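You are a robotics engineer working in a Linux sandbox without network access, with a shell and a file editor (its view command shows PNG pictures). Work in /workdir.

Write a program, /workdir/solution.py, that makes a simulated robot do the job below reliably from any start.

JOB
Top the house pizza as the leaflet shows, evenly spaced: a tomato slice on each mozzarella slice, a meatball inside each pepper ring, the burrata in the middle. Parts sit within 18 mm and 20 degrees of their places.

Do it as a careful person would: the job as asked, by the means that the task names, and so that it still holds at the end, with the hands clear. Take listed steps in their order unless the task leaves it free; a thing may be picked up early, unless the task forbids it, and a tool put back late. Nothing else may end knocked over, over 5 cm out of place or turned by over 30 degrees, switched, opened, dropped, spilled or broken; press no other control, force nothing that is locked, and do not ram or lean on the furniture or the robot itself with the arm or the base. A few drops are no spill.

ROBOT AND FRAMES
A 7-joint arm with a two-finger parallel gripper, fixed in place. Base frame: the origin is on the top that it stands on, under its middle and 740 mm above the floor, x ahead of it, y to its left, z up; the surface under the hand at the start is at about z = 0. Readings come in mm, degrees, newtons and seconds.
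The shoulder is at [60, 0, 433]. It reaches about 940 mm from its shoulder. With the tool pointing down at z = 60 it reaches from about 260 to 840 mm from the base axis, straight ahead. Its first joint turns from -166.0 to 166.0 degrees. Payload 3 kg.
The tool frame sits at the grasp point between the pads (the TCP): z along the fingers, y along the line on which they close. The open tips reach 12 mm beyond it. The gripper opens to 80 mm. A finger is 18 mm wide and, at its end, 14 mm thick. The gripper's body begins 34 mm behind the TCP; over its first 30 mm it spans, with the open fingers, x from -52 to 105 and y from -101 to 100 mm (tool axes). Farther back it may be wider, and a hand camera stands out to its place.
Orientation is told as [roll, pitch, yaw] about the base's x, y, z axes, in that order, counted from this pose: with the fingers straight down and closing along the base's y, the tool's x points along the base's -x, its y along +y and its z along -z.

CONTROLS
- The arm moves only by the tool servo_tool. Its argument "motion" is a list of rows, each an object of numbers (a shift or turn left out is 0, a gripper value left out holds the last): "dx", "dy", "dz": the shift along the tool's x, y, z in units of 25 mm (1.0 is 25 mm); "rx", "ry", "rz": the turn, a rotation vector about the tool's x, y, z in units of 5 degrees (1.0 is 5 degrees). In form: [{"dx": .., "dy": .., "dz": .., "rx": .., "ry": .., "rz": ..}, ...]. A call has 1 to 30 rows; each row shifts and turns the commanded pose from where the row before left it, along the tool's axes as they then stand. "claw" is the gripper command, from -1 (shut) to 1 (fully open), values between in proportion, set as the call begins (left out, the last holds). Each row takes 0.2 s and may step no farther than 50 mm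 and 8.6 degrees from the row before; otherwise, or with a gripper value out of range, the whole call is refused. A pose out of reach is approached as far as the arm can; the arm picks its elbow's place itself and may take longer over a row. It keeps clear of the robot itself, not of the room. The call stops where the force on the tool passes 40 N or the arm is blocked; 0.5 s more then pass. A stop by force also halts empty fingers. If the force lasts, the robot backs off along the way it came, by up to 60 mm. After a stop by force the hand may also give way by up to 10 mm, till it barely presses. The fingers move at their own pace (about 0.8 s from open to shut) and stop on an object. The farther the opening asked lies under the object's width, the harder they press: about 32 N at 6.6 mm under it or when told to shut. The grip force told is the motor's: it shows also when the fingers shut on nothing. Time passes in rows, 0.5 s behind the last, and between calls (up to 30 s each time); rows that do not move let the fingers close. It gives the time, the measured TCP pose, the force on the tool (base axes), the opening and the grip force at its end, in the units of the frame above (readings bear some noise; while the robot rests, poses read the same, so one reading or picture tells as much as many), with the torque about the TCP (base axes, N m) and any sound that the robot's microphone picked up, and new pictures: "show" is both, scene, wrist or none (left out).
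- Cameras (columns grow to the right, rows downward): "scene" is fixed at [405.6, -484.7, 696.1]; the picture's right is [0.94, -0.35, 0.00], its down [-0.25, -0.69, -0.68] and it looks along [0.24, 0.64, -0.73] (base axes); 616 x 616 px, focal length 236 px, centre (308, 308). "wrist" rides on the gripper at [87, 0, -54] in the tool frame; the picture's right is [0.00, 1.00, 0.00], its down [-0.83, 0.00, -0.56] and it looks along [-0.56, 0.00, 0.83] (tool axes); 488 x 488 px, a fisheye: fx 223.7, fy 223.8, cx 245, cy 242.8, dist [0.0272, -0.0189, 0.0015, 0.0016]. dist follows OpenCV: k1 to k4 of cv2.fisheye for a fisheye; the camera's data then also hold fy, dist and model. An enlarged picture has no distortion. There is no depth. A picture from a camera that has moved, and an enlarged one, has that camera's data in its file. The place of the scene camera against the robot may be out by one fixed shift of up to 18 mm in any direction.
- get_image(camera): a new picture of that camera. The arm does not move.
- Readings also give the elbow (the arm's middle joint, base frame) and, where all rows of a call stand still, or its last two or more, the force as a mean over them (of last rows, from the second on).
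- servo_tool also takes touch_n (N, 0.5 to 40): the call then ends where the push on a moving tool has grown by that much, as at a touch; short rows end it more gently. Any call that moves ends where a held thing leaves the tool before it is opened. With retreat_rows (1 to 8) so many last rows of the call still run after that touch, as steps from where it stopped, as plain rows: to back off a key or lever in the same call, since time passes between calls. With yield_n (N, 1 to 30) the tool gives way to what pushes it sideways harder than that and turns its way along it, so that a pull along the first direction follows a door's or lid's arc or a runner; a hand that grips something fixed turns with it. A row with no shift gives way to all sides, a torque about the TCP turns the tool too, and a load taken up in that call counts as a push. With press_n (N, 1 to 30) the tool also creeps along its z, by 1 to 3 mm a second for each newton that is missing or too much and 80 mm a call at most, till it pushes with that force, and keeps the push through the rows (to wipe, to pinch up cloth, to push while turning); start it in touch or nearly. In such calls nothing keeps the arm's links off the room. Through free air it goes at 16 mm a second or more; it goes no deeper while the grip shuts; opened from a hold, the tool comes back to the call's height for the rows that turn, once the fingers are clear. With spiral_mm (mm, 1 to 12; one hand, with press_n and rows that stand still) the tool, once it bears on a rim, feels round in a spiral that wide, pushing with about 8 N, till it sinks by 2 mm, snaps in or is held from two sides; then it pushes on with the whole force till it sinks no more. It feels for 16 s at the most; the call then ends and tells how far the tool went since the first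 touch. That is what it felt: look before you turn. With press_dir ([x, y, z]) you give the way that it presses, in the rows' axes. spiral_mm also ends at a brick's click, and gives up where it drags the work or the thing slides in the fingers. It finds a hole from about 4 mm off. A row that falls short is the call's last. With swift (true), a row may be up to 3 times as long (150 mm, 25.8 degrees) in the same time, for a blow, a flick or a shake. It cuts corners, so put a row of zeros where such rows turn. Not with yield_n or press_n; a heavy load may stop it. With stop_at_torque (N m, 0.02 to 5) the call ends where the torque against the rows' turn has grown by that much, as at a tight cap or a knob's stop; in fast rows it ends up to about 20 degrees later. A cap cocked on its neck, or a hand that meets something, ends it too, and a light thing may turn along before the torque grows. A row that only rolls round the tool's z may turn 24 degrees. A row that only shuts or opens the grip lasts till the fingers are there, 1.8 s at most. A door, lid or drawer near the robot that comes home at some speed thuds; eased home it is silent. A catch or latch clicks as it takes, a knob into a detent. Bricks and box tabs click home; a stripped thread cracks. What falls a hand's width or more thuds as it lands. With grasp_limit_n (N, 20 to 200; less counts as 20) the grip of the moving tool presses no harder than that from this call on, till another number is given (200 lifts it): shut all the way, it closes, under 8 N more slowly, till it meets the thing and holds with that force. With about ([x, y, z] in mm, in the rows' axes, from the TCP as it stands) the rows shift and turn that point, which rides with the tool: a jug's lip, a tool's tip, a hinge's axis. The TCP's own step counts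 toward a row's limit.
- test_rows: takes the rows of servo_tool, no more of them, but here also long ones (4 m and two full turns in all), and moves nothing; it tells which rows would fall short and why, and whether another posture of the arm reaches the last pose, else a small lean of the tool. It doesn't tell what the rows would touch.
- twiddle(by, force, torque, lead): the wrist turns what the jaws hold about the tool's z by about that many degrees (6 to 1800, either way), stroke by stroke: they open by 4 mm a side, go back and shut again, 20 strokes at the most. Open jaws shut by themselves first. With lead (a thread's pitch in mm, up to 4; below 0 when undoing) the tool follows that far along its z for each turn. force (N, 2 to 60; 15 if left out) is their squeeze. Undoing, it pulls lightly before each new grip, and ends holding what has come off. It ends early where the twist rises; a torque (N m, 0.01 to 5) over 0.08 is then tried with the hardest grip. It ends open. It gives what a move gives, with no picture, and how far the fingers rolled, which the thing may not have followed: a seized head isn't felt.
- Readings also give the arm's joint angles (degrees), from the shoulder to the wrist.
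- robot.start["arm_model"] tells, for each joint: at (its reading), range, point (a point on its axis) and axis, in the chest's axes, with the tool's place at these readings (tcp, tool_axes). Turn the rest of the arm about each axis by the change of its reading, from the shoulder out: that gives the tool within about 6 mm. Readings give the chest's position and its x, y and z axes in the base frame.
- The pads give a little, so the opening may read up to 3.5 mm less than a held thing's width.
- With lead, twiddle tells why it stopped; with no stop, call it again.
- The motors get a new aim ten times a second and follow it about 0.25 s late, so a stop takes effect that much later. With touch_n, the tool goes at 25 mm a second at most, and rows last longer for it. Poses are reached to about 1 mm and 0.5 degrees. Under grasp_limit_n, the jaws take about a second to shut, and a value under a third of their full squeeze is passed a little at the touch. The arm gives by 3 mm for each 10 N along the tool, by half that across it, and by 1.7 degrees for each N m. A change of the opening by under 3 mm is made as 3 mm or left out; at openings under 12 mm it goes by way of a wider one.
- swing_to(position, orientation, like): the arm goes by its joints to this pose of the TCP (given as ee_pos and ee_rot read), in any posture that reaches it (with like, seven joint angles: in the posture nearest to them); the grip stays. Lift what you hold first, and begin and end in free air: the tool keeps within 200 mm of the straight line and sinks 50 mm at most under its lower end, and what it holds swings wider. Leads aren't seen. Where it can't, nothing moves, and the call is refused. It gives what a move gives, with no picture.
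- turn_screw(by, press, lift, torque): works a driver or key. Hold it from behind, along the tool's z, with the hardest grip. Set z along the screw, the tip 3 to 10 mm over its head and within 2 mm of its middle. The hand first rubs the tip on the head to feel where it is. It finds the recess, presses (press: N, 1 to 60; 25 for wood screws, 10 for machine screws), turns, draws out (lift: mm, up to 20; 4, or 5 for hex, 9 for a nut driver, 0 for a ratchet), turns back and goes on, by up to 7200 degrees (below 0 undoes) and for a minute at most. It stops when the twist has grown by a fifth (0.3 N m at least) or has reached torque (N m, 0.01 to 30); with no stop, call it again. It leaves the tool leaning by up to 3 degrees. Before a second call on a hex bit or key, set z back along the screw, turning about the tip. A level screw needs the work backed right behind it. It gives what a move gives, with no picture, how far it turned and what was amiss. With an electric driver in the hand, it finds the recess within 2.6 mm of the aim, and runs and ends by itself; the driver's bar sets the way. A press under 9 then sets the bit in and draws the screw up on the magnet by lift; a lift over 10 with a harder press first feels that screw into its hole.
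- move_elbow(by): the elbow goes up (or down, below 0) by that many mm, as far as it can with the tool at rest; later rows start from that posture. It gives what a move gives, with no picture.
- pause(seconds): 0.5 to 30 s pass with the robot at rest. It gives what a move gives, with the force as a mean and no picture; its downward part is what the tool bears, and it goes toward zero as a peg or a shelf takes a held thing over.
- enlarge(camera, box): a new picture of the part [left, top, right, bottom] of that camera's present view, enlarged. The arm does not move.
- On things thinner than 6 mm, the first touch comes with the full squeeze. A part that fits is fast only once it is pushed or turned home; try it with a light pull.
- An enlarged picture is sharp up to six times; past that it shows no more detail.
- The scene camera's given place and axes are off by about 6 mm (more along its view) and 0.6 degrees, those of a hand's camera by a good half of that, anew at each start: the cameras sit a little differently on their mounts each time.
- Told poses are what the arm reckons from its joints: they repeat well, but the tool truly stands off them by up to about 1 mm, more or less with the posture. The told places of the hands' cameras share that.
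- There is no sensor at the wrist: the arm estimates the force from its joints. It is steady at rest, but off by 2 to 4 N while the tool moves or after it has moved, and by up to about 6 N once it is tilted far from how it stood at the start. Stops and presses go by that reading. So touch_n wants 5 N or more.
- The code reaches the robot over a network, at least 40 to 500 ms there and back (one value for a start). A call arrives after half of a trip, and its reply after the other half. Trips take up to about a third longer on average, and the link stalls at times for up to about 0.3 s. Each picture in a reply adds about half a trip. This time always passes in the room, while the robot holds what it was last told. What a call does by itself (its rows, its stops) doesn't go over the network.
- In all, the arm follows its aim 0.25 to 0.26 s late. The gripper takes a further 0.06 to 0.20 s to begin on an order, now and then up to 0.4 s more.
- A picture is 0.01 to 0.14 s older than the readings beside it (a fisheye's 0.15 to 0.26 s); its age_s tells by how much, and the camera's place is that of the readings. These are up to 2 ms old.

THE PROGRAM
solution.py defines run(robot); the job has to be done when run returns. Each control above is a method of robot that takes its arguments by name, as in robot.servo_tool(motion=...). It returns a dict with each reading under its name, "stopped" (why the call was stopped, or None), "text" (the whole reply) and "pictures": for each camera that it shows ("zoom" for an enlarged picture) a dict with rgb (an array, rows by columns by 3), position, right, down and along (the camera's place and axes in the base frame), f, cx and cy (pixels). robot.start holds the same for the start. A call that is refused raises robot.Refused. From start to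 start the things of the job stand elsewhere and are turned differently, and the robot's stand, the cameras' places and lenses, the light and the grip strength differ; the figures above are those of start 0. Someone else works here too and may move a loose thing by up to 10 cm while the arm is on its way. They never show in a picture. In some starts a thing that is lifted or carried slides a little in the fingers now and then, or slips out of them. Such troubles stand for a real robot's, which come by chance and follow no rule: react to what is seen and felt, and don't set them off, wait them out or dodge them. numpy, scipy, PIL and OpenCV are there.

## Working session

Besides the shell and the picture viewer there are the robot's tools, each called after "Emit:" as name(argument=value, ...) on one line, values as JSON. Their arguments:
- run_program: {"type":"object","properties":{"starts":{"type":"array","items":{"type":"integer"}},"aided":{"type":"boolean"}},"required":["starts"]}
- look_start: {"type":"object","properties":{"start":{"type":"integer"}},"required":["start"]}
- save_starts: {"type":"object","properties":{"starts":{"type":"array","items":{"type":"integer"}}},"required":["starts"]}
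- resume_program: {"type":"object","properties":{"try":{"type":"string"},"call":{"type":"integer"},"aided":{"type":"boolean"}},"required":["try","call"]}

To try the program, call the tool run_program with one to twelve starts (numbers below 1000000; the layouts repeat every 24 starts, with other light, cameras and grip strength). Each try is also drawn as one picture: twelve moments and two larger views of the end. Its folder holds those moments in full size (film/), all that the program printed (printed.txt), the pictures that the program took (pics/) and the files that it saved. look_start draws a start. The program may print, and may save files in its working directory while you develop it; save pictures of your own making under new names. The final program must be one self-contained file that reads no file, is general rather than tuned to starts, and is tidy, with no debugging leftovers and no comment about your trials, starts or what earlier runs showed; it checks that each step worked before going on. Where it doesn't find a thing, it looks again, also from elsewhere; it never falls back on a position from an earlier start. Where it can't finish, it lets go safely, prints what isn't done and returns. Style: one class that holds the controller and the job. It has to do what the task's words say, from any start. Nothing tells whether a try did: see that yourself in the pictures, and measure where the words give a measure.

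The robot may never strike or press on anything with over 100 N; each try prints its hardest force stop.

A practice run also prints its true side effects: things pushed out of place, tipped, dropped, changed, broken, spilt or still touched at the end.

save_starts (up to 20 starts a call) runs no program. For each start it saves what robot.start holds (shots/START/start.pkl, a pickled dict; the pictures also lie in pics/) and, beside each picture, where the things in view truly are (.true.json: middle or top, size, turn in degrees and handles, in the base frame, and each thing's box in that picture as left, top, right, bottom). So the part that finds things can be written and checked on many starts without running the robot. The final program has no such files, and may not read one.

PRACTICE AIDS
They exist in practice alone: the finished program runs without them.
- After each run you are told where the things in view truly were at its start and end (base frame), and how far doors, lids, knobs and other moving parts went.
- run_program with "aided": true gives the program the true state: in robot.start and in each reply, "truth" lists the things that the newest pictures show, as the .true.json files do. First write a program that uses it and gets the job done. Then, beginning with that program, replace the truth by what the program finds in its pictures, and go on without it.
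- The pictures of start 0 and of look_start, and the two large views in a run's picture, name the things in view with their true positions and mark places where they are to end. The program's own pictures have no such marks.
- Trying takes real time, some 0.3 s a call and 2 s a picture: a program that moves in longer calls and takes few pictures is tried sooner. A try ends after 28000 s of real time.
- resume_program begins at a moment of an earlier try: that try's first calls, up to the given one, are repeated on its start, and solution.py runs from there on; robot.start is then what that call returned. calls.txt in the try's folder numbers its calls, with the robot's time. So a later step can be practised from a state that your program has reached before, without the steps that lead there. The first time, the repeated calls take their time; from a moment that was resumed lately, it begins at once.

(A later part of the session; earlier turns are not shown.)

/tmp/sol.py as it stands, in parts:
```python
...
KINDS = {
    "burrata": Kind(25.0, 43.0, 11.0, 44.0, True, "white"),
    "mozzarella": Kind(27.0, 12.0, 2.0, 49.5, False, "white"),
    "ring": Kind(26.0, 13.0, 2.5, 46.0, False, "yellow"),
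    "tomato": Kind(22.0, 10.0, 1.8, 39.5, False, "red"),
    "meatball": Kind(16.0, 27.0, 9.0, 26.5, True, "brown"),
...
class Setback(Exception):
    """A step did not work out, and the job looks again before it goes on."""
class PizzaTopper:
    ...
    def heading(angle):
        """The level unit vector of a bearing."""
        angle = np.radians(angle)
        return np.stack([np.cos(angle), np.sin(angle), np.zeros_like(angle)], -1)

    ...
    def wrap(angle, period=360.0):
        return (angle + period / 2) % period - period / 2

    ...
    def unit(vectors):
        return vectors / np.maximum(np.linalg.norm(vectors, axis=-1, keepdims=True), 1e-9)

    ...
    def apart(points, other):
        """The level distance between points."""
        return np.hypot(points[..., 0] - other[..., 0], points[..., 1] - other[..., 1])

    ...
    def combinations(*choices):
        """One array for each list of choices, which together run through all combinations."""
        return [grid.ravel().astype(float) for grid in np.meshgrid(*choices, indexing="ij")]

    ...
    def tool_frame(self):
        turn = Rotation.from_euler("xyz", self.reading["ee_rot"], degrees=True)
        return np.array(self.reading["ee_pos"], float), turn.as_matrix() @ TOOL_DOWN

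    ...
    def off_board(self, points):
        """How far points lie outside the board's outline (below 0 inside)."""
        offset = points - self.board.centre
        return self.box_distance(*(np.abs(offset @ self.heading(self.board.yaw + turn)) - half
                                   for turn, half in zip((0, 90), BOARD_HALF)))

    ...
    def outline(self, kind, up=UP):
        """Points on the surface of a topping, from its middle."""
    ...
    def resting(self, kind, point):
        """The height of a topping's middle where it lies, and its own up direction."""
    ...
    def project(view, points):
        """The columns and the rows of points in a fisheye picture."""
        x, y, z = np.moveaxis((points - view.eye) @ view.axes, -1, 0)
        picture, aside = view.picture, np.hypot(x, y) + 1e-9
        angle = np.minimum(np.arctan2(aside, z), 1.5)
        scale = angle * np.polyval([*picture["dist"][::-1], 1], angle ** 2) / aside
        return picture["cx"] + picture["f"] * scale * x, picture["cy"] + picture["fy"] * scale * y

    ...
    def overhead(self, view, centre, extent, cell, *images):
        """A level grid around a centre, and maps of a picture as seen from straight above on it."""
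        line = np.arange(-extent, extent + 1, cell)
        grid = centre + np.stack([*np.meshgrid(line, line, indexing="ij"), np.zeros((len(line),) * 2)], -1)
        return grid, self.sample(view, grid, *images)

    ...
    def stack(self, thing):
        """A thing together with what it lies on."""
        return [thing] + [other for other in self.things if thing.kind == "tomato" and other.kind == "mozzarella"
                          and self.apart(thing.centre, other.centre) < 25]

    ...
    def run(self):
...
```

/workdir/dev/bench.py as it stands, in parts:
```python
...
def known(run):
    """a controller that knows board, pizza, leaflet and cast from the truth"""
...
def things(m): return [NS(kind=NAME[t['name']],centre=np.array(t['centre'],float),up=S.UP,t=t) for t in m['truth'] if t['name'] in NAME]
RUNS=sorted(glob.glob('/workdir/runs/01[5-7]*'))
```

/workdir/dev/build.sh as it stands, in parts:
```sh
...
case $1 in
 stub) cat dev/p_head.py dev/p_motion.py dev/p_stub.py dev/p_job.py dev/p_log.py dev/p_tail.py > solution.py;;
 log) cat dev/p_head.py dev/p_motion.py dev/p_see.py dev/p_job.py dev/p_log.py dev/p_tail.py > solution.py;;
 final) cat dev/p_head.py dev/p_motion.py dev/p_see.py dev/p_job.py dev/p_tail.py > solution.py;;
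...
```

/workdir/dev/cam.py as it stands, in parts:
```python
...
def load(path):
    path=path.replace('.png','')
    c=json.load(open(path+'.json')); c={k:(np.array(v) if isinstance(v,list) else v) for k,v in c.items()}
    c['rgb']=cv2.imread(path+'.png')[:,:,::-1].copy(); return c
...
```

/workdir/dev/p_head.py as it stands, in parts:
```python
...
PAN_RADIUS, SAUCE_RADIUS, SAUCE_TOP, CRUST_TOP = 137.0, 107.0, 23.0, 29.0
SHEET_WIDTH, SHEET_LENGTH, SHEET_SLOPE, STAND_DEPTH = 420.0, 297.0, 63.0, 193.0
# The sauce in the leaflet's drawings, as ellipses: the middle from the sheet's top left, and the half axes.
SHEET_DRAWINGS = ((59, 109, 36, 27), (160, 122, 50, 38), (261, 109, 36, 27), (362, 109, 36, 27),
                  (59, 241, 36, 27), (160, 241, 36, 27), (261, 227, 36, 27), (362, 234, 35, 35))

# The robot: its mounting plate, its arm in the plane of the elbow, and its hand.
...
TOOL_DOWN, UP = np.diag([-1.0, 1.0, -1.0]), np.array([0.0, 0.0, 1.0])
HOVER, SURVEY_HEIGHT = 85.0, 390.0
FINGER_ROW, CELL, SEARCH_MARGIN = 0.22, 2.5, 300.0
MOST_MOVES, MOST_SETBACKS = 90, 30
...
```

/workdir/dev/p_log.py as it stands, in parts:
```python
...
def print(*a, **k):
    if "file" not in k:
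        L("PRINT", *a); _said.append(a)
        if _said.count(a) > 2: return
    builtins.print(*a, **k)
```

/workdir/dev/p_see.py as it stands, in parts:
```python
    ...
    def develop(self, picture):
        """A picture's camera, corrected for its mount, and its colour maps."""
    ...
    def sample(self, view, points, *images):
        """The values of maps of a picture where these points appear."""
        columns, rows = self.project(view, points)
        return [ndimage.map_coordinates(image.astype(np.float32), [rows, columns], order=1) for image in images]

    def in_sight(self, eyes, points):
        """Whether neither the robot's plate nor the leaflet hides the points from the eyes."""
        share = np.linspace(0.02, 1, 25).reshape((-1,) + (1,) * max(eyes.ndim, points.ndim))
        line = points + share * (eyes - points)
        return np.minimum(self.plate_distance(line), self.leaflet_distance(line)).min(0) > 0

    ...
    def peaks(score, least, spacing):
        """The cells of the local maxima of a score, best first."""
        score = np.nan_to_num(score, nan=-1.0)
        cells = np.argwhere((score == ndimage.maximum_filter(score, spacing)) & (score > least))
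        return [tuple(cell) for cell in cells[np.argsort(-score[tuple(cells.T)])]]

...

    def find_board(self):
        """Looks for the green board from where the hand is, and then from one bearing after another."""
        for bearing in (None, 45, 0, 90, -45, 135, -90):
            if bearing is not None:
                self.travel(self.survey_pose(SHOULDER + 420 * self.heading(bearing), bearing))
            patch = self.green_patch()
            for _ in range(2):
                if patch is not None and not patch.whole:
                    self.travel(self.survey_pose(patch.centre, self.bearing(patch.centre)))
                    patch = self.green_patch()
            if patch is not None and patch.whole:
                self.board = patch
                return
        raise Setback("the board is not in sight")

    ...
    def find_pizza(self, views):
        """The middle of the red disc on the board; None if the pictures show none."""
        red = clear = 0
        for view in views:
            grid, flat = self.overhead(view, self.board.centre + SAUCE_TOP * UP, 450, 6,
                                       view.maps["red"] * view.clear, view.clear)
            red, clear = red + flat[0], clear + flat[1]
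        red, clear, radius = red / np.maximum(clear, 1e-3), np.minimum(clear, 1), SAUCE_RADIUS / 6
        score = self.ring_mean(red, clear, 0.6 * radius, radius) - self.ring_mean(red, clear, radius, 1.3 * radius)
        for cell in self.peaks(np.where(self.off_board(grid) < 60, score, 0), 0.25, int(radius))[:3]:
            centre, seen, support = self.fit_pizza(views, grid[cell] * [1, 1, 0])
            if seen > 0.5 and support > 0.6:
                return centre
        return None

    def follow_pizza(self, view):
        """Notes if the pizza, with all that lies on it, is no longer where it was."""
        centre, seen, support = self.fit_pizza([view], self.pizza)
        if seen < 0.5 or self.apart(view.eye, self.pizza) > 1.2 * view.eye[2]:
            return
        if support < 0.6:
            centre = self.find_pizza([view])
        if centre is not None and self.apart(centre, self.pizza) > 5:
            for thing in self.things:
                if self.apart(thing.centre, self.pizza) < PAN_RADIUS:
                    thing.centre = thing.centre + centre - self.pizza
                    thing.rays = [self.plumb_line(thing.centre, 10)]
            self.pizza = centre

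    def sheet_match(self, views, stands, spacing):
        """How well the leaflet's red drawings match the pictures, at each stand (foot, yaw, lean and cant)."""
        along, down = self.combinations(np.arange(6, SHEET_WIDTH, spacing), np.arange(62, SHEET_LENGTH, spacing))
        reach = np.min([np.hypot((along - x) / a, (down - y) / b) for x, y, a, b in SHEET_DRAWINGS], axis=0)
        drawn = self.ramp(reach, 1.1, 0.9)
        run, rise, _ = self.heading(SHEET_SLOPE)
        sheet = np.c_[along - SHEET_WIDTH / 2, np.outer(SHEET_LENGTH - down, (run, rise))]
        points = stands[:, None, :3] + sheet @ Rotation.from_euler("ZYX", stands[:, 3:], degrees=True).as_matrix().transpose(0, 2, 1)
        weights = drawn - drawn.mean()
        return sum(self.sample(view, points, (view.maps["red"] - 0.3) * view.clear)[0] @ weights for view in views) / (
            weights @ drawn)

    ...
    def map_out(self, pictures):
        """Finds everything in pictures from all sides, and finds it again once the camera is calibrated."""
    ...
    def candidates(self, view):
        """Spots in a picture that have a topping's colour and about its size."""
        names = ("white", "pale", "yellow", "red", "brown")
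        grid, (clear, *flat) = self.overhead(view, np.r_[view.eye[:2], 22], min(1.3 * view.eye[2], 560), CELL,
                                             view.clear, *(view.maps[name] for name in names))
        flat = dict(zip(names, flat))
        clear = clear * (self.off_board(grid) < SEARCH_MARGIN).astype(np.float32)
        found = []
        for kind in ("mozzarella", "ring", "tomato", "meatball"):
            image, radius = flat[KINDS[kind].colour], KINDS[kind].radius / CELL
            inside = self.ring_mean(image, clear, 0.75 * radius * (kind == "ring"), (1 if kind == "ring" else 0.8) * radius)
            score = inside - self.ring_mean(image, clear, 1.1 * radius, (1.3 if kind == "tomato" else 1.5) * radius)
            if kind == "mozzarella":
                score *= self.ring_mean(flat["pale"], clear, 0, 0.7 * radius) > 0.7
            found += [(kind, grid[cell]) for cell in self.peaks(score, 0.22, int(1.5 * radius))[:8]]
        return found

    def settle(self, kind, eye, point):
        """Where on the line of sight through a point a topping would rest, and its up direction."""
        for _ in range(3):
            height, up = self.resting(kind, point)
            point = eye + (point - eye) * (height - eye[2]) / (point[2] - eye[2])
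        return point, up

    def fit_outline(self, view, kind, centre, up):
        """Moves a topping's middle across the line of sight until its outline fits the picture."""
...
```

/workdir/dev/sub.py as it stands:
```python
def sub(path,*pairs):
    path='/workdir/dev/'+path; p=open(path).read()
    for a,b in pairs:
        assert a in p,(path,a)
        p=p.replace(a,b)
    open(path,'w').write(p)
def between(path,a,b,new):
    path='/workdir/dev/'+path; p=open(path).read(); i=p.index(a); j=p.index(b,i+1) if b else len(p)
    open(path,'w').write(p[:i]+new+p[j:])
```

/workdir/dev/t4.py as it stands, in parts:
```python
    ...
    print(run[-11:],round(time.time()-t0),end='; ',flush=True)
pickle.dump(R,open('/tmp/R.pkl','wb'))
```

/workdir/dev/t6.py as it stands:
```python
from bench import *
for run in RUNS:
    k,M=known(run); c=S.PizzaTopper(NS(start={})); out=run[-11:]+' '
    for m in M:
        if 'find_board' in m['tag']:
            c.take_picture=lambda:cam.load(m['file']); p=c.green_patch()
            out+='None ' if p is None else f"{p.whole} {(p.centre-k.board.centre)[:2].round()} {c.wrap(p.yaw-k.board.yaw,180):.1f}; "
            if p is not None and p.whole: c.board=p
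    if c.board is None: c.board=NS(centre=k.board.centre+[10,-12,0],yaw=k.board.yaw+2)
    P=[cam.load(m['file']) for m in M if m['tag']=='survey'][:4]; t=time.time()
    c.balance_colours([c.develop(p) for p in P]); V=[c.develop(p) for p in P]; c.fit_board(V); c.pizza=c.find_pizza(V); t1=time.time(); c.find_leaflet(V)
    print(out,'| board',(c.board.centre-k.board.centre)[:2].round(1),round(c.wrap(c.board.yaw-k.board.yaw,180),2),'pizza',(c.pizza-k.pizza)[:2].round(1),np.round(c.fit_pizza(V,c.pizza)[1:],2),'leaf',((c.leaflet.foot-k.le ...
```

View /workdir/dev/m.png

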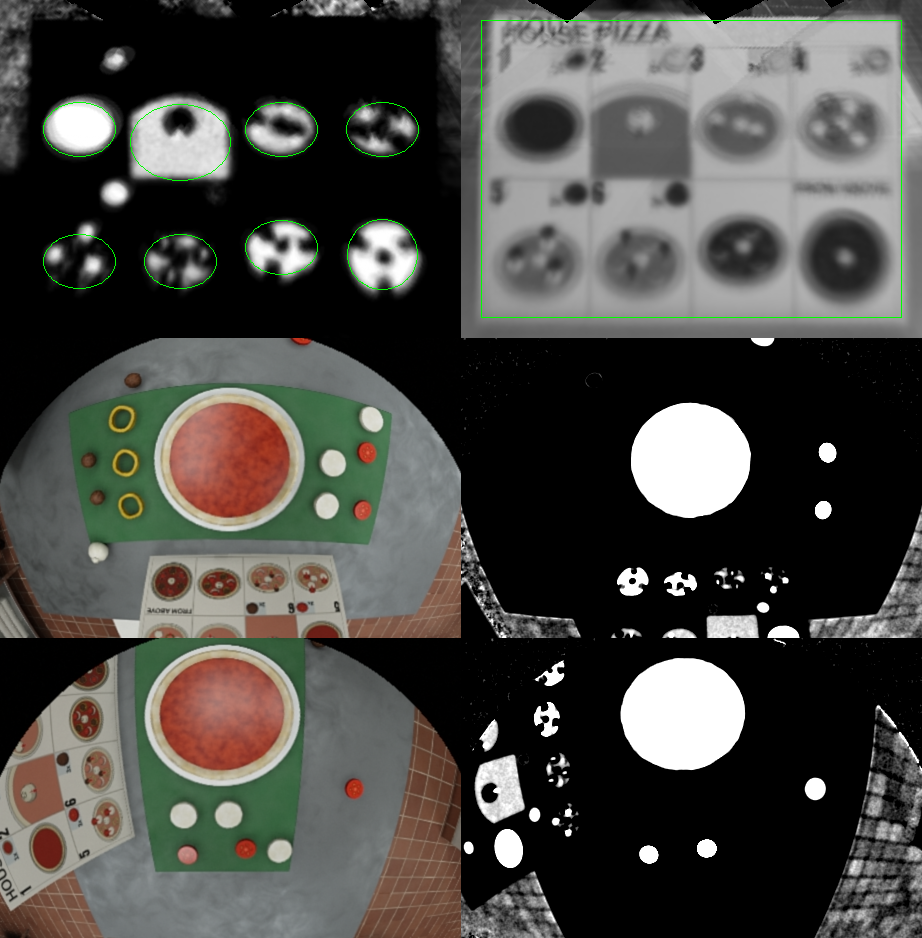

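```bash
cd /workdir/dev; python3 - <<'E'
from sub import *
sub('p_head.py',('''SHEET_DRAWINGS = ((59, 109, 36, 27), (160, 122, 50, 38), (261, 109, 36, 27), (362, 109, 36, 27),
                  (59, 241, 36, 27), (160, 241, 36, 27), (261, 227, 36, 27), (362, 234, 35, 35))
''','''SHEET_DRAWINGS = ((59, 109, 39, 30), (160, 120, 54, 44), (261, 110, 39, 30), (362, 110, 39, 30),
                  (59, 243, 39, 30), (160, 243, 39, 30), (261, 230, 39, 30), (363, 237, 39, 39))
'''),('SHEET_WIDTH, SHEET_LENGTH, SHEET_SLOPE, STAND_DEPTH = 420.0, 297.0, 63.0, 193.0','SHEET_WIDTH, SHEET_LENGTH, SHEET_SLOPE, STAND_LIP, STAND_DEPTH = 420.0, 297.0, 63.0, 8.0, 193.0'))
sub('p_see.py',('np.outer(SHEET_LENGTH - down, (run, rise))]','np.outer(SHEET_LENGTH - down, (run, rise)) + (STAND_LIP, 0)]'),
('(view.maps["red"] - 0.3) * view.clear','(0.65 - view.maps["pale"]) * view.clear'),
('if seen > 0.5 and support > 0.6:','if seen > 0.5 and support > 0.45:'),('if support < 0.6:\n            centre = self.find_pizza','if support < 0.45:\n            centre = self.find_pizza'))
E
python3 t6.py | cut -d'|' -f2 | sed 's/.*leaf//'
```

```text
 [-3. -3.  6.] [-1.8  0.  -0.1] [2.03 1.78] 0.2 1.3
 [-3. -5. -3.] [-1.5 -0.   0.5] [2.09 1.73] 0.2 1.4
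 [0. 1. 0.] [-0.7 -0.2  0.3] [1.36 1.15] 0.2 1.3
 [ 1. -3.  2.] [-0.3 -0.5 -1.5] [1.49 1.22] 0.2 1.2
 [-1. -1.  2.] [-2.1 -0.  -0.1] [2.   1.79] 0.2 1.7
 [-1. -4.  0.] [-3.9  0.  -1. ] [1.99 1.64] 0.2 1.4
 [-1.  1.  0.] [-0.1 -2.9 -1.7] [1.17 1.09] 0.2 1.4
 [-0.  1. -1.] [-0.2  0.  -0.4] [1.44 1.18] 0.2 1.1
 [ 1. -3.  7.] [-2.2 -0.1 -0.9] [1.91 1.6 ] 0.2 1.6
 [3. 2. 0.] [-0.1  0.  -1.4] [1.33 1.22] 0.2 1.4
 [ 0. -3.  1.] [-0.8 -0.2 -0.4] [2.03 1.83] 0.2 1.5
 [-2. -4.  7.] [-0.7 -0.  -0.2] [2.02 1.83] 0.2 1.3
```

```bash
cd /workdir/dev; python3 - <<'E'
from sub import *
between('p_see.py','    def find_leaflet(self, views):','    def map_out(self, pictures):','''    def fit_stand(self, views, stand, steps):
        """The match and the stand that fit the pictures best, searched from a stand by these steps."""
        fit = optimize.minimize(lambda change: -self.sheet_match(views, (stand + change @ steps)[None], 6)[0],
                                np.zeros(len(steps)), method="Nelder-Mead",
                                options={"initial_simplex": np.eye(len(steps) + 1, len(steps)), "xatol": 0.03, "fatol": 0.001})
        return -fit.fun, stand + fit.x @ steps

    def find_leaflet(self, views):
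        """Finds the leaflet that faces the pizza, upright or tipped, and with it which way its plan lies."""
        yaw, aside, away = self.combinations(self.board.yaw + np.add.outer(range(0, 360, 90), range(-14, 15, 7)).ravel(),
                                             range(-260, 261, 20), range(100, 420, 16))
        feet = self.pizza + aside[:, None] * self.heading(yaw) + away[:, None] * self.heading(yaw + 90)
        stands = np.c_[feet, yaw, 0 * yaw, 0 * yaw]
        scores = np.concatenate([self.sheet_match(views, batch, 25) for batch in np.array_split(stands, 10)])
        steps = np.diag([12, 12, 12, 4, 4, 4])
        upright, tipped = (max((self.fit_stand(views, stand, free) for stand in stands[np.argsort(-scores)[:3]]),
                               key=lambda fit: fit[0]) for free in (steps[[0, 1, 3]], steps))
        match, stand = tipped if tipped[0] > 1.1 * upright[0] else upright
        self.debug = upright[0], tipped[0], stand
        if match < 0.6:
            raise Setback("the leaflet is not in sight")
        self.leaflet = SimpleNamespace(foot=stand[:3], axes=Rotation.from_euler("ZYX", stand[3:], degrees=True).as_matrix())
        self.plan_top = stand[3] + 90 + self.wrap(self.board.yaw - stand[3], 90)

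''')
open('p_see.py','a').write('''
    def sightings(self, view):
        """The outline fitted at each known topping, and all fits that clearly show a topping."""
        checks = [(thing, self.fit_outline(view, thing.kind, thing.centre, thing.up)) for thing in self.things
                  if self.sample(view, thing.centre[None], view.clear)[0] > 0.5]
        fits = [fit for _, fit in checks if self.convincing(fit)]
        for kind, point in self.candidates(view):
            if not any(self.same_spot(fit, kind, view.eye, point) for fit in fits):
                fit = self.fit_outline(view, kind, *self.settle(kind, view.eye, point))
                fits += [fit] * self.convincing(fit)
        return checks, fits
''')
E
python3 t6.py | cut -d'|' -f2 | sed 's/.*leaf//'
cat > t8.py <<'E'
# seeded fits on all true things, and on all false candidates
from bench import *
import multiprocessing as mp
def work(run):
    R=[]; rng=np.random.default_rng(0)
    c,M=known(run); last=None
    for m in M:
        if m['ee_pos'][2]<60 or (last is not None and np.linalg.norm(np.subtract(m['ee_pos'],last))<8) or 'find_board' in m['tag']: continue
        last=m['ee_pos']; c.reading=m; T=things(m); c.held=None
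        if m['held']:
            h=m['held']; p,A=c.tool_frame(); off=np.array(h['offset']); c.held=NS(kind=h['kind'],offset=off,outline=off+c.outline(h['kind'],A@h['up'])@A)
            T=[t for t in T if np.linalg.norm(t.centre-p-A@off)>20]
        v=c.develop(cam.load(m['file'])); c.things=T
        def rec(f,true,**k): R.append(dict(vars(f),run=run[-11:],n=m['n'],true=true,onp=c.apart(f.centre,c.pizza)<115,off=c.off_board(f.centre),**k))
        for t in T:
            if c.sample(v,t.centre[None],v.clear)[0]<.5: continue
            up=c.resting(t.kind,t.centre)[1]
            cov=any(o is not t and c.apart(o.centre,t.centre)<20 for o in T)
            rec(c.fit_outline(v,t.kind,t.centre+np.r_[rng.normal(0,2,2),0],up),t.kind,cov=cov,t=t.centre,eye=v.eye)
            if t.kind in('burrata','mozzarella') and not cov:
                k='burrata' if t.kind=='mozzarella' else 'mozzarella'
                rec(c.fit_outline(v,k,*c.settle(k,v.eye,t.centre)),t.kind,cov=cov,t=t.centre,eye=v.eye)
        for kind,p in c.candidates(v):
            near=[t for t in T if S.KINDS[t.kind].colour==S.KINDS[kind].colour and np.linalg.norm(np.cross(t.centre-v.eye,c.unit(p-v.eye)))<16]
            if not near: rec(c.fit_outline(v,kind,*c.settle(kind,v.eye,p)),None,cov=False,eye=v.eye)
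    return R
with mp.Pool(2) as P: R=sum(P.map(work,RUNS),[])
pickle.dump(R,open('/tmp/R.pkl','wb'))
E
cat > t9.py <<'E'
import pickle,numpy as np
R=pickle.load(open('/tmp/R.pkl','rb')); P=lambda a,q=(1,5,50,95,99):np.percentile(a,q).round(2).tolist() if len(a) else None
R=[r for r in R if r['slant']<.75 and r['seen']>.5]
for k in('burrata','mozzarella','ring','tomato','meatball'):
  for onp,cov in ((0,0),(1,0),(1,1)):
    T=[r for r in R if r['kind']==k==r['true'] and r['onp']==onp and r['cov']==cov]
    if T: print(k,'pizza'*onp,'stack'*cov,len(T),'sup',P([r['support'] for r in T],(1,5,20,50)),'grow',P([r['growth'] for r in T],(1,50,99)),'fill',P([r['fill'] for r in T],(1,5,50,99)),'relief',P([r['relief'] for r in T]) if k in('burrata','mozzarella') else '')
  for onp in (0,1):
    F=[r for r in R if r['kind']==k and r['true'] is None and r['onp']==onp]
    if F: print('   FALSE','pizza'*onp,len(F),P([r['support'] for r in F],(50,90,99)),[(r['run'][-2:],r['n'],round(float(r['support']),2),round(float(r['growth']),2),round(float(r['fill']),2),round(r['off'])) for r in sorted(F,key=lambda r:-r['support'])[:5]])
  W=[r for r in R if r['kind']==k and r['true'] not in(k,None)]
  if W: print('   WRONG',len(W),'sup',P([r['support'] for r in W]),'relief',P([r['relief'] for r in W]))
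E
time OMP_NUM_THREADS=1 python3 t8.py; python3 t9.py
```

```text
 [-3.  2.  0.] [ 0.   0.  -0.1] [2.01 2.05] 0.2 1.6
 [-3. -6.  0.] [0.  0.  0.5] [2.08 2.1 ] 0.2 1.7
 [-0.  1.  0.] [0.  0.  0.5] [1.36 1.36] 0.2 1.6
 [ 0. -2.  0.] [ 0.   0.  -1.2] [1.49 1.5 ] 0.2 1.6
 [-1.  2.  0.] [0.  0.  0.1] [1.99 2.01] 0.2 1.7
 [-2. -1.  0.] [ 0.   0.  -1.2] [1.98 2.  ] 0.2 1.8
 [-2.  1.  0.] [0.  0.  0.8] [1.16 1.18] 0.2 1.7
 [ 0. -0.  0.] [ 0.   0.  -0.3] [1.44 1.44] 0.2 1.8
 [1. 1. 0.] [ 0.  0. -1.] [1.9  1.92] 0.2 2.0
 [2. 2. 0.] [ 0.   0.  -1.5] [1.33 1.33] 0.2 1.3
 [ 0. -1.  0.] [ 0.   0.  -0.1] [2.03 2.04] 0.2 1.6
 [-0.  1.  0.] [0. 0. 0.] [2.   2.03] 0.2 1.2
burrata   54 sup [0.49, 0.6, 0.9, 1.0] grow [-0.05, -0.02, 0.01] fill [1.0, 1.0, 1.0, 1.0] relief [0.06, 0.07, 0.12, 0.15, 0.17]
burrata pizza  192 sup [0.83, 0.89, 0.96, 1.0] grow [-0.06, -0.02, 0.01] fill [0.98, 1.0, 1.0, 1.0] relief [0.09, 0.1, 0.13, 0.21, 0.31]
   WRONG 536 sup [0.42, 0.54, 1.0, 1.0, 1.0] relief [0.0, 0.02, 0.03, 0.15, 0.33]
mozzarella   236 sup [0.62, 0.78, 0.96, 1.0] grow [-0.05, -0.02, 0.02] fill [1.0, 1.0, 1.0, 1.0] relief [0.0, 0.02, 0.03, 0.05, 0.06]
mozzarella pizza  304 sup [0.61, 0.73, 0.88, 1.0] grow [-0.05, -0.02, 0.02] fill [1.0, 1.0, 1.0, 1.0] relief [0.01, 0.02, 0.04, 0.05, 0.08]
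mozzarella pizza stack 192 sup [0.58, 0.65, 0.71, 0.88] grow [-0.04, -0.01, 0.02] fill [0.0, 0.0, 0.0, 0.78] relief [0.08, 0.18, 0.37, 0.68, 0.8]
   FALSE  1449 [0.19, 0.31, 0.48] [('14', 37, 0.62, 0.0, 1.0, 21), ('29', 3, 0.59, -0.0, 0.71, -132), ('46', 45, 0.56, 0.0, 1.0, 24), ('10', 11, 0.56, -0.0, 1.0, 22), ('46', 20, 0.52, -0.0, 1.0, 25)]
   FALSE pizza 191 [0.21, 0.32, 0.4] [('t5', 3, 0.46, -0.0, 0.79, -111), ('14', 32, 0.42, 0.01, 0.36, -58), ('10', 63, 0.4, -0.01, 0.33, -114), ('t5', 3, 0.4, -0.0, 0.68, -68), ('t9', 50, 0.39, -0.0, 0.38, -139)]
   WRONG 246 sup [0.47, 0.77, 0.96, 1.0, 1.0] relief [0.08, 0.09, 0.13, 0.2, 0.31]
ring   318 sup [0.53, 0.69, 0.92, 1.0] grow [-0.02, 0.02, 0.05] fill [0.0, 0.0, 0.16, 0.44] relief 
ring pizza  293 sup [0.65, 0.81, 0.92, 1.0] grow [-0.02, 0.02, 0.06] fill [0.0, 0.0, 0.06, 0.38] relief 
ring pizza stack 59 sup [0.59, 0.66, 0.79, 0.96] grow [-0.02, 0.02, 0.06] fill [0.0, 0.0, 0.01, 0.27] relief 
   FALSE  17 [0.18, 0.24, 0.27] [('10', 10, 0.28, 0.0, 0.27, -95), ('14', 27, 0.24, 0.0, 0.23, -130), ('38', 7, 0.24, 0.0, 0.21, -120), ('38', 25, 0.23, 0.0, 0.01, -95), ('38', 25, 0.21, -0.0, 0.06, -123)]
   FALSE pizza 8 [0.15, 0.23, 0.24] [('46', 98, 0.24, 0.0, 0.14, -117), ('t1', 44, 0.23, 0.0, 0.05, -65), ('t1', 44, 0.18, 0.0, 0.02, -85), ('46', 85, 0.15, 0.0, 0.01, -140), ('10', 33, 0.15, 0.0, 0.06, -137)]
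tomato   277 sup [0.76, 0.94, 1.0, 1.0] grow [-0.08, -0.03, 0.04] fill [0.89, 0.93, 1.0, 1.0] relief 
tomato pizza stack 191 sup [0.52, 0.56, 0.65, 0.75] grow [-0.04, -0.0, 0.04] fill [0.5, 0.89, 0.97, 1.0] relief 
   FALSE  10 [0.49, 0.82, 0.85] [('t8', 2, 0.85, -0.0, 0.79, 291), ('t8', 2, 0.81, 0.01, 0.67, 291), ('t9', 5, 0.76, 0.0, 0.54, 278), ('10', 2, 0.71, 0.0, 0.89, 321), ('14', 5, 0.5, -0.0, 0.41, 271)]
   FALSE pizza 1591 [0.21, 0.35, 0.58] [('t8', 41, 0.85, -0.08, 1.0, -109), ('t8', 36, 0.81, -0.08, 1.0, -78), ('t8', 31, 0.79, -0.08, 1.0, -149), ('t8', 55, 0.75, -0.07, 1.0, -103), ('t8', 56, 0.71, -0.01, 0.99, -104)]
meatball   310 sup [0.48, 0.81, 0.98, 1.0] grow [-0.1, -0.05, 0.01] fill [0.94, 0.99, 1.0, 1.0] relief 
meatball pizza stack 59 sup [0.64, 0.72, 0.79, 0.9] grow [-0.03, 0.01, 0.05] fill [0.99, 0.99, 1.0, 1.0] relief 
   FALSE  21 [0.38, 0.5, 0.59] [('10', 2, 0.6, -0.01, 0.92, 281), ('10', 2, 0.54, -0.0, 0.96, 279), ('10', 2, 0.5, -0.01, 0.93, 280), ('69', 53, 0.5, 0.0, 0.92, 283), ('t8', 2, 0.48, -0.0, 0.84, 281)]
   FALSE pizza 49 [0.25, 0.39, 0.49] [('t8', 60, 0.5, 0.01, 0.15, -124), ('t9', 60, 0.48, 0.0, 0.52, -99), ('t4', 74, 0.47, 0.0, 0.06, -101), ('t1', 59, 0.46, 0.0, 0.11, -104), ('46', 98, 0.45, 0.01, 0.13, -148)]
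real	0m56.823s
user	1m35.863s
sys	0m0.544s
```

```bash
cd /workdir/dev; python3 - <<'E'
from sub import *
between('p_see.py','        core = (0.62 * (points - centre)','    def sightings(self, view):','''        fit = SimpleNamespace(kind=kind, centre=centre, frame=frame, distance=distance, slant=np.hypot(*sight[:2]),
                              seen=seen.mean(), support=fits.sum() / max(seen.sum(), 1), growth=change[2] / size.radius)
        return self.describe(view, fit, points - centre - change[:2] @ frame * 0)

    def describe(self, view, fit, rim):
        """Adds to a fit how its inside is coloured, how uneven it is and how it stands out from what is around."""
        colour = KINDS[fit.kind].colour
        core = (0.62 * rim * np.sqrt(np.linspace(0.02, 1, 8))[:, None, None]).reshape(-1, 3)
        inside, around = (self.sample(view, fit.centre + offsets, view.clear, view.maps[colour], view.maps["pale"], view.maps["green"])
                          for offsets in (core, 1.35 * rim))
        shown = (inside[0] > 0.5) & self.in_sight(view.eye, fit.centre + core)
        count = max(shown.sum(), 1)
        plane, values = np.c_[core @ fit.frame.T, np.ones(len(core))] * shown[:, None], inside[1] * shown
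        fit.relief = np.linalg.norm(values - plane @ np.linalg.lstsq(plane, values, rcond=None)[0]) / np.sqrt(count)
        fit.fill = inside[2 if colour == "white" else 1] @ shown / count
        fit.contrast = values.sum() / count - np.percentile(around[1], 70)
        fit.level = values.sum() / count
        fit.ground = np.maximum(around[2], around[3]) @ around[0] / max(around[0].sum(), 1)
        return fit

''')
E
OMP_NUM_THREADS=1 python3 t8.py; python3 - <<'E'
import pickle,numpy as np
R=pickle.load(open('/tmp/R.pkl','rb')); P=lambda a,q=(0,2,10,50,90,98,100):np.percentile(a,q).round(2).tolist() if len(a) else None
R=[r for r in R if r['slant']<.75 and r['seen']>.5]
for k in('burrata','mozzarella'):
  for lo,hi in((0,165),(165,260),(260,420),(420,500),(500,900)):
    T=[r for r in R if r['true']==k and r['kind']=='mozzarella' and not r['cov'] and lo<r['distance']<hi and r['support']>.6]
    print(k,lo,len(T),np.percentile([r['relief'] for r in T],(0,2,10,50,90,98,100)).round(3) if T else '')
for k in('burrata','mozzarella','tomato','meatball'):
  for onp in(0,1):
    T=[r for r in R if r['true']==k==r['kind'] and r['onp']==onp and not(r['cov'] and k=='mozzarella')]
    print(k,onp,'contrast',P([r['contrast'] for r in T],(0,2,10,50)),'ground',P([r['ground'] for r in T],(0,2,10,50)), 'level',P([r['level'] for r in T],(0,2,50)))
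    F=[r for r in R if r['true'] is None and r['kind']==k and r['onp']==onp and r['support']>.45]
    if F: print('   F',len(F),'contrast',P([r['contrast'] for r in F],(50,90,100)),'ground',P([r['ground'] for r in F],(50,90,100)), 'level',P([r['level'] for r in F],(50,90,100)))
E
```

```text
burrata 0 27 [0.106 0.109 0.113 0.135 0.162 0.191 0.206]
burrata 165 180 [0.087 0.097 0.109 0.136 0.2   0.271 0.39 ]
burrata 260 2 [0.094 0.094 0.094 0.097 0.099 0.099 0.1  ]
burrata 420 8 [0.06  0.062 0.071 0.087 0.096 0.1   0.102]
burrata 500 24 [0.057 0.071 0.089 0.109 0.127 0.129 0.13 ]
mozzarella 0 28 [0.001 0.016 0.029 0.036 0.042 0.047 0.048]
mozzarella 165 380 [0.001 0.016 0.027 0.035 0.045 0.055 0.125]
mozzarella 260 20 [0.001 0.003 0.013 0.029 0.078 0.269 0.302]
mozzarella 420 95 [0.001 0.014 0.024 0.029 0.033 0.041 0.047]
mozzarella 500 12 [0.002 0.003 0.006 0.025 0.03  0.031 0.032]
burrata 0 contrast [0.22, 0.34, 0.43, 0.95] ground [0.95, 0.96, 0.98, 0.99] level [7.66, 7.71, 8.39]
burrata 1 contrast [0.84, 0.87, 1.08, 1.93] ground [0.0, 0.0, 0.0, 0.0] level [7.36, 7.66, 8.24]
mozzarella 0 contrast [0.48, 0.73, 1.0, 1.71] ground [0.93, 0.98, 1.0, 1.0] level [7.72, 7.96, 8.47]
   F 19 contrast [0.2, 1.06, 1.5] ground [0.79, 1.0, 1.0] level [7.61, 8.31, 8.68]
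mozzarella 1 contrast [0.44, 0.61, 0.86, 1.47] ground [0.0, 0.0, 0.0, 0.12] level [7.81, 8.02, 8.48]
   F 1 contrast [1.27, 1.27, 1.27] ground [0.39, 0.39, 0.39] level [7.77, 7.77, 7.77]
tomato 0 contrast [0.84, 0.92, 0.95, 1.0] ground [0.93, 0.98, 0.99, 1.0] level [0.84, 0.92, 1.0]
   F 7 contrast [0.23, 0.39, 0.44] ground [0.31, 0.55, 0.65] level [0.55, 0.83, 0.89]
tomato 1 contrast [-1.0, -0.49, -0.05, -0.03] ground [0.0, 0.0, 0.0, 0.12] level [0.0, 0.51, 0.97]
   F 41 contrast [0.0, 0.86, 0.99] ground [0.0, 0.07, 0.64] level [0.9, 1.0, 1.0]
meatball 0 contrast [0.88, 0.96, 1.0, 1.0] ground [0.9, 0.95, 0.98, 1.0] level [0.88, 0.96, 1.0]
   F 7 contrast [0.09, 0.2, 0.28] ground [0.27, 0.32, 0.39] level [0.92, 0.97, 0.99]
meatball 1 contrast [0.92, 0.95, 0.99, 1.0] ground [0.0, 0.0, 0.0, 0.0] level [0.98, 0.99, 1.0]
   F 5 contrast [-0.0, 0.09, 0.13] ground [0.12, 0.16, 0.19] level [0.13, 0.37, 0.52]
```

```bash
cd /workdir/dev; cat > t10.py <<'E'
from bench import *
from scipy import ndimage
rows=[]
for run,n in (('015_start1',71),('016_start8',72),('016_start9',55),('015_start4',58),('017_start69',55)):
    c,M=known(run); m=[m for m in M if m['n']>=n and m['tag'].endswith('look_at/look') and 'pick' not in m['tag']][0]
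    v=c.develop(cam.load(m['file'])); rgb=v.picture['rgb'].astype('f')
    g,ch=c.overhead(v,c.pizza+[0,0,38],125,.9,*rgb.transpose(2,0,1)); im=np.stack(ch,-1)
    G=lambda a,s:ndimage.gaussian_filter(a,s/.9)
    y=np.log(im[...,1]+20)-np.log(im[...,2]+20); dog=G(y,1.0)-G(y,3.0)
    y2=np.log(im[...,1]+20)-np.log(im[...,0]+20); dog2=G(y2,1.0)-G(y2,3.0)
    rows.append(np.vstack([im[...,::-1]]+[np.repeat(np.clip(128+d*900,0,255)[...,None],3,2) for d in (dog,dog2)]))
cv2.imwrite('m.png',np.hstack(rows).astype('u1'))
E
python3 t10.py
```

```text
(no output)
```

View /workdir/dev/m.png

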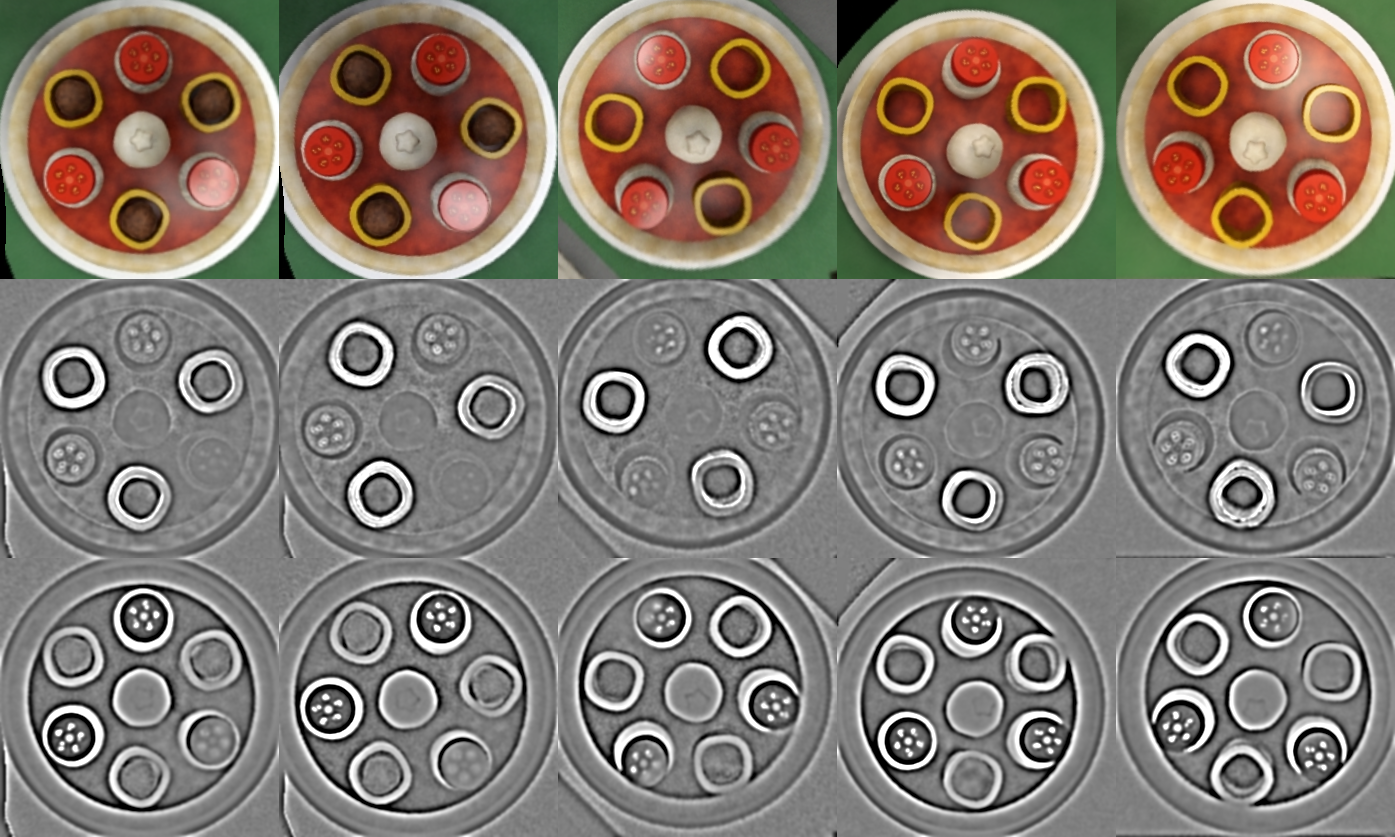

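```bash
cd /workdir/dev; python3 - <<'E'
from sub import *
between('p_see.py','        fit = SimpleNamespace(kind=kind, centre=centre, frame=frame, distance=distance, slant',None,'''        fit = SimpleNamespace(kind=kind, centre=centre, seen=seen.mean(), support=fits.sum() / max(seen.sum(), 1))
        self.describe(view, fit, points - points.mean(0), frame)
        return fit

    def describe(self, view, fit, rim, frame):
        """Adds to a fit how its inside is coloured, how uneven it is and what lies around it."""
        colour = KINDS[fit.kind].colour
        core = (0.62 * rim * np.sqrt(np.linspace(0.02, 1, 8))[:, None, None]).reshape(-1, 3)
        maps = [view.clear] + [view.maps[name] for name in (colour, "pale", "green")]
        inside, around = (self.sample(view, fit.centre + offsets, *maps) for offsets in (core, 1.35 * rim))
        shown = (inside[0] > 0.5) & self.in_sight(view.eye, fit.centre + core)
        count = max(shown.sum(), 1)
        plane, values = np.c_[core @ frame.T, np.ones(len(core))] * shown[:, None], inside[1] * shown
        fit.relief = np.linalg.norm(values - plane @ np.linalg.lstsq(plane, values, rcond=None)[0]) / np.sqrt(count)
        fit.fill = inside[2 if colour == "white" else 1] @ shown / count
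        fit.contrast = values.sum() / count - np.median(around[1])
        fit.ground = np.maximum(around[2], around[3]) @ around[0] / max(around[0].sum(), 1)

    def seeded_spots(self, view):
        """The middles of the tomato slices on the pizza, where their five seeds tell them from the sauce."""
        cell = CELL / 2
        grid, (clear, pallor) = self.overhead(view, self.pizza + 39 * UP, PAN_RADIUS + 20, cell,
                                              view.clear, view.logs[..., 1] - view.logs[..., 0])
        specks = (ndimage.gaussian_filter(pallor, 0.9) - ndimage.gaussian_filter(pallor, 2.5)) * (clear > 0.99)
        score = np.zeros_like(specks)
        for turn in range(0, 72, 8):
            shifts = np.round(SEED_RADIUS / cell * self.heading(turn + 36 * np.arange(10))[:, :2]).astype(int)
            around = np.array([np.roll(specks, shift, (0, 1)) for shift in shifts])
            score = np.maximum(score, around[::2].min(0) - np.maximum(around[1::2].max(0), 0))
        self.debug = grid, score
        return [grid[peak] - KINDS["tomato"].height / 2 * UP for peak in self.peaks(score, 0.025, 25)]
''')
sub('p_head.py',('FINGER_ROW, CELL, SEARCH_MARGIN = 0.22, 2.5, 300.0','FINGER_ROW, CELL, SEARCH_MARGIN, SEED_RADIUS = 0.22, 2.5, 300.0, 12.0'))
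E
cat > t11.py <<'E'
from bench import *
import multiprocessing as mp
def work(a):
    run,rad=a; S.SEED_RADIUS=rad; T_=[];F=[]
    c,M=known(run)
    for m in M:
        if not m['tag'].endswith('look_at/look') or 'pick' in m['tag']: continue
        v=c.develop(cam.load(m['file'])); T=[t for t in things(m) if t.kind=='tomato' and c.apart(t.centre,c.pizza)<170]
        c.seeded_spots(v); g,s=c.debug; far=np.ones(s.shape,bool)
        for t in T:
            top=t.centre+[0,0,5]; p=v.eye+(top-v.eye)*(39-v.eye[2])/(top[2]-v.eye[2]); near=c.apart(g,p)<9; far&=~near
            if near.any() and c.sample(v,top+20*c.heading(np.arange(0,360,45.)),v.clear)[0].min()>.9: T_.append(s[near].max())
        F.append(s[far].max())
    return T_,F
for rad in (11,12,13):
    with mp.Pool(2) as P: R=P.map(work,[(r,rad) for r in RUNS])
    T=sum([r[0] for r in R],[]);F=sum([r[1] for r in R],[])
    print(rad,len(T),np.percentile(T,(0,5,10,20,50,90)).round(3),len(F),np.percentile(F,(50,90,99,100)).round(3))
E
OMP_NUM_THREADS=1 python3 t11.py
```

```text
11 97 [0.003 0.03  0.05  0.074 0.121 0.177] 112 [0.011 0.052 0.179 0.191]
12 97 [0.004 0.029 0.044 0.054 0.093 0.159] 112 [0.012 0.063 0.111 0.208]
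13 97 [0.    0.    0.003 0.021 0.044 0.112] 112 [0.014 0.06  0.094 0.095]
```

```bash
cd /workdir/dev; cat > t12.py <<'E'
from bench import *
S.SEED_RADIUS=11.3; ims=[]
for run in RUNS:
    c,M=known(run)
    for m in M:
        if not m['tag'].endswith('look_at/look') or 'pick' in m['tag']: continue
        v=c.develop(cam.load(m['file'])); T=[t for t in things(m) if t.kind=='tomato']
        for p in c.seeded_spots(v):
            if min([np.linalg.norm(np.cross(t.centre-v.eye,c.unit(p-v.eye))) for t in T]+[99])>9:
                x,y=map(int,c.project(v,p)); im=cv2.resize(cv2.getRectSubPix(v.picture['rgb'][...,::-1].copy(),(70,70),(x,y)),(140,140))
                cv2.putText(im,f"{c.debug[1].flat[np.argmin(c.apart(c.debug[0],p))]:.3f} {c.apart(p,c.pizza):.0f}",(2,12),0,.4,(255,255,0)); ims.append(im)
print(len(ims)); ims=ims[:40]
while len(ims)%10: ims.append(ims[0]*0)
cv2.imwrite('m.png',np.vstack([np.hstack(ims[i:i+10]) for i in range(0,len(ims),10)]))
E
python3 t12.py
```

```text
28
```

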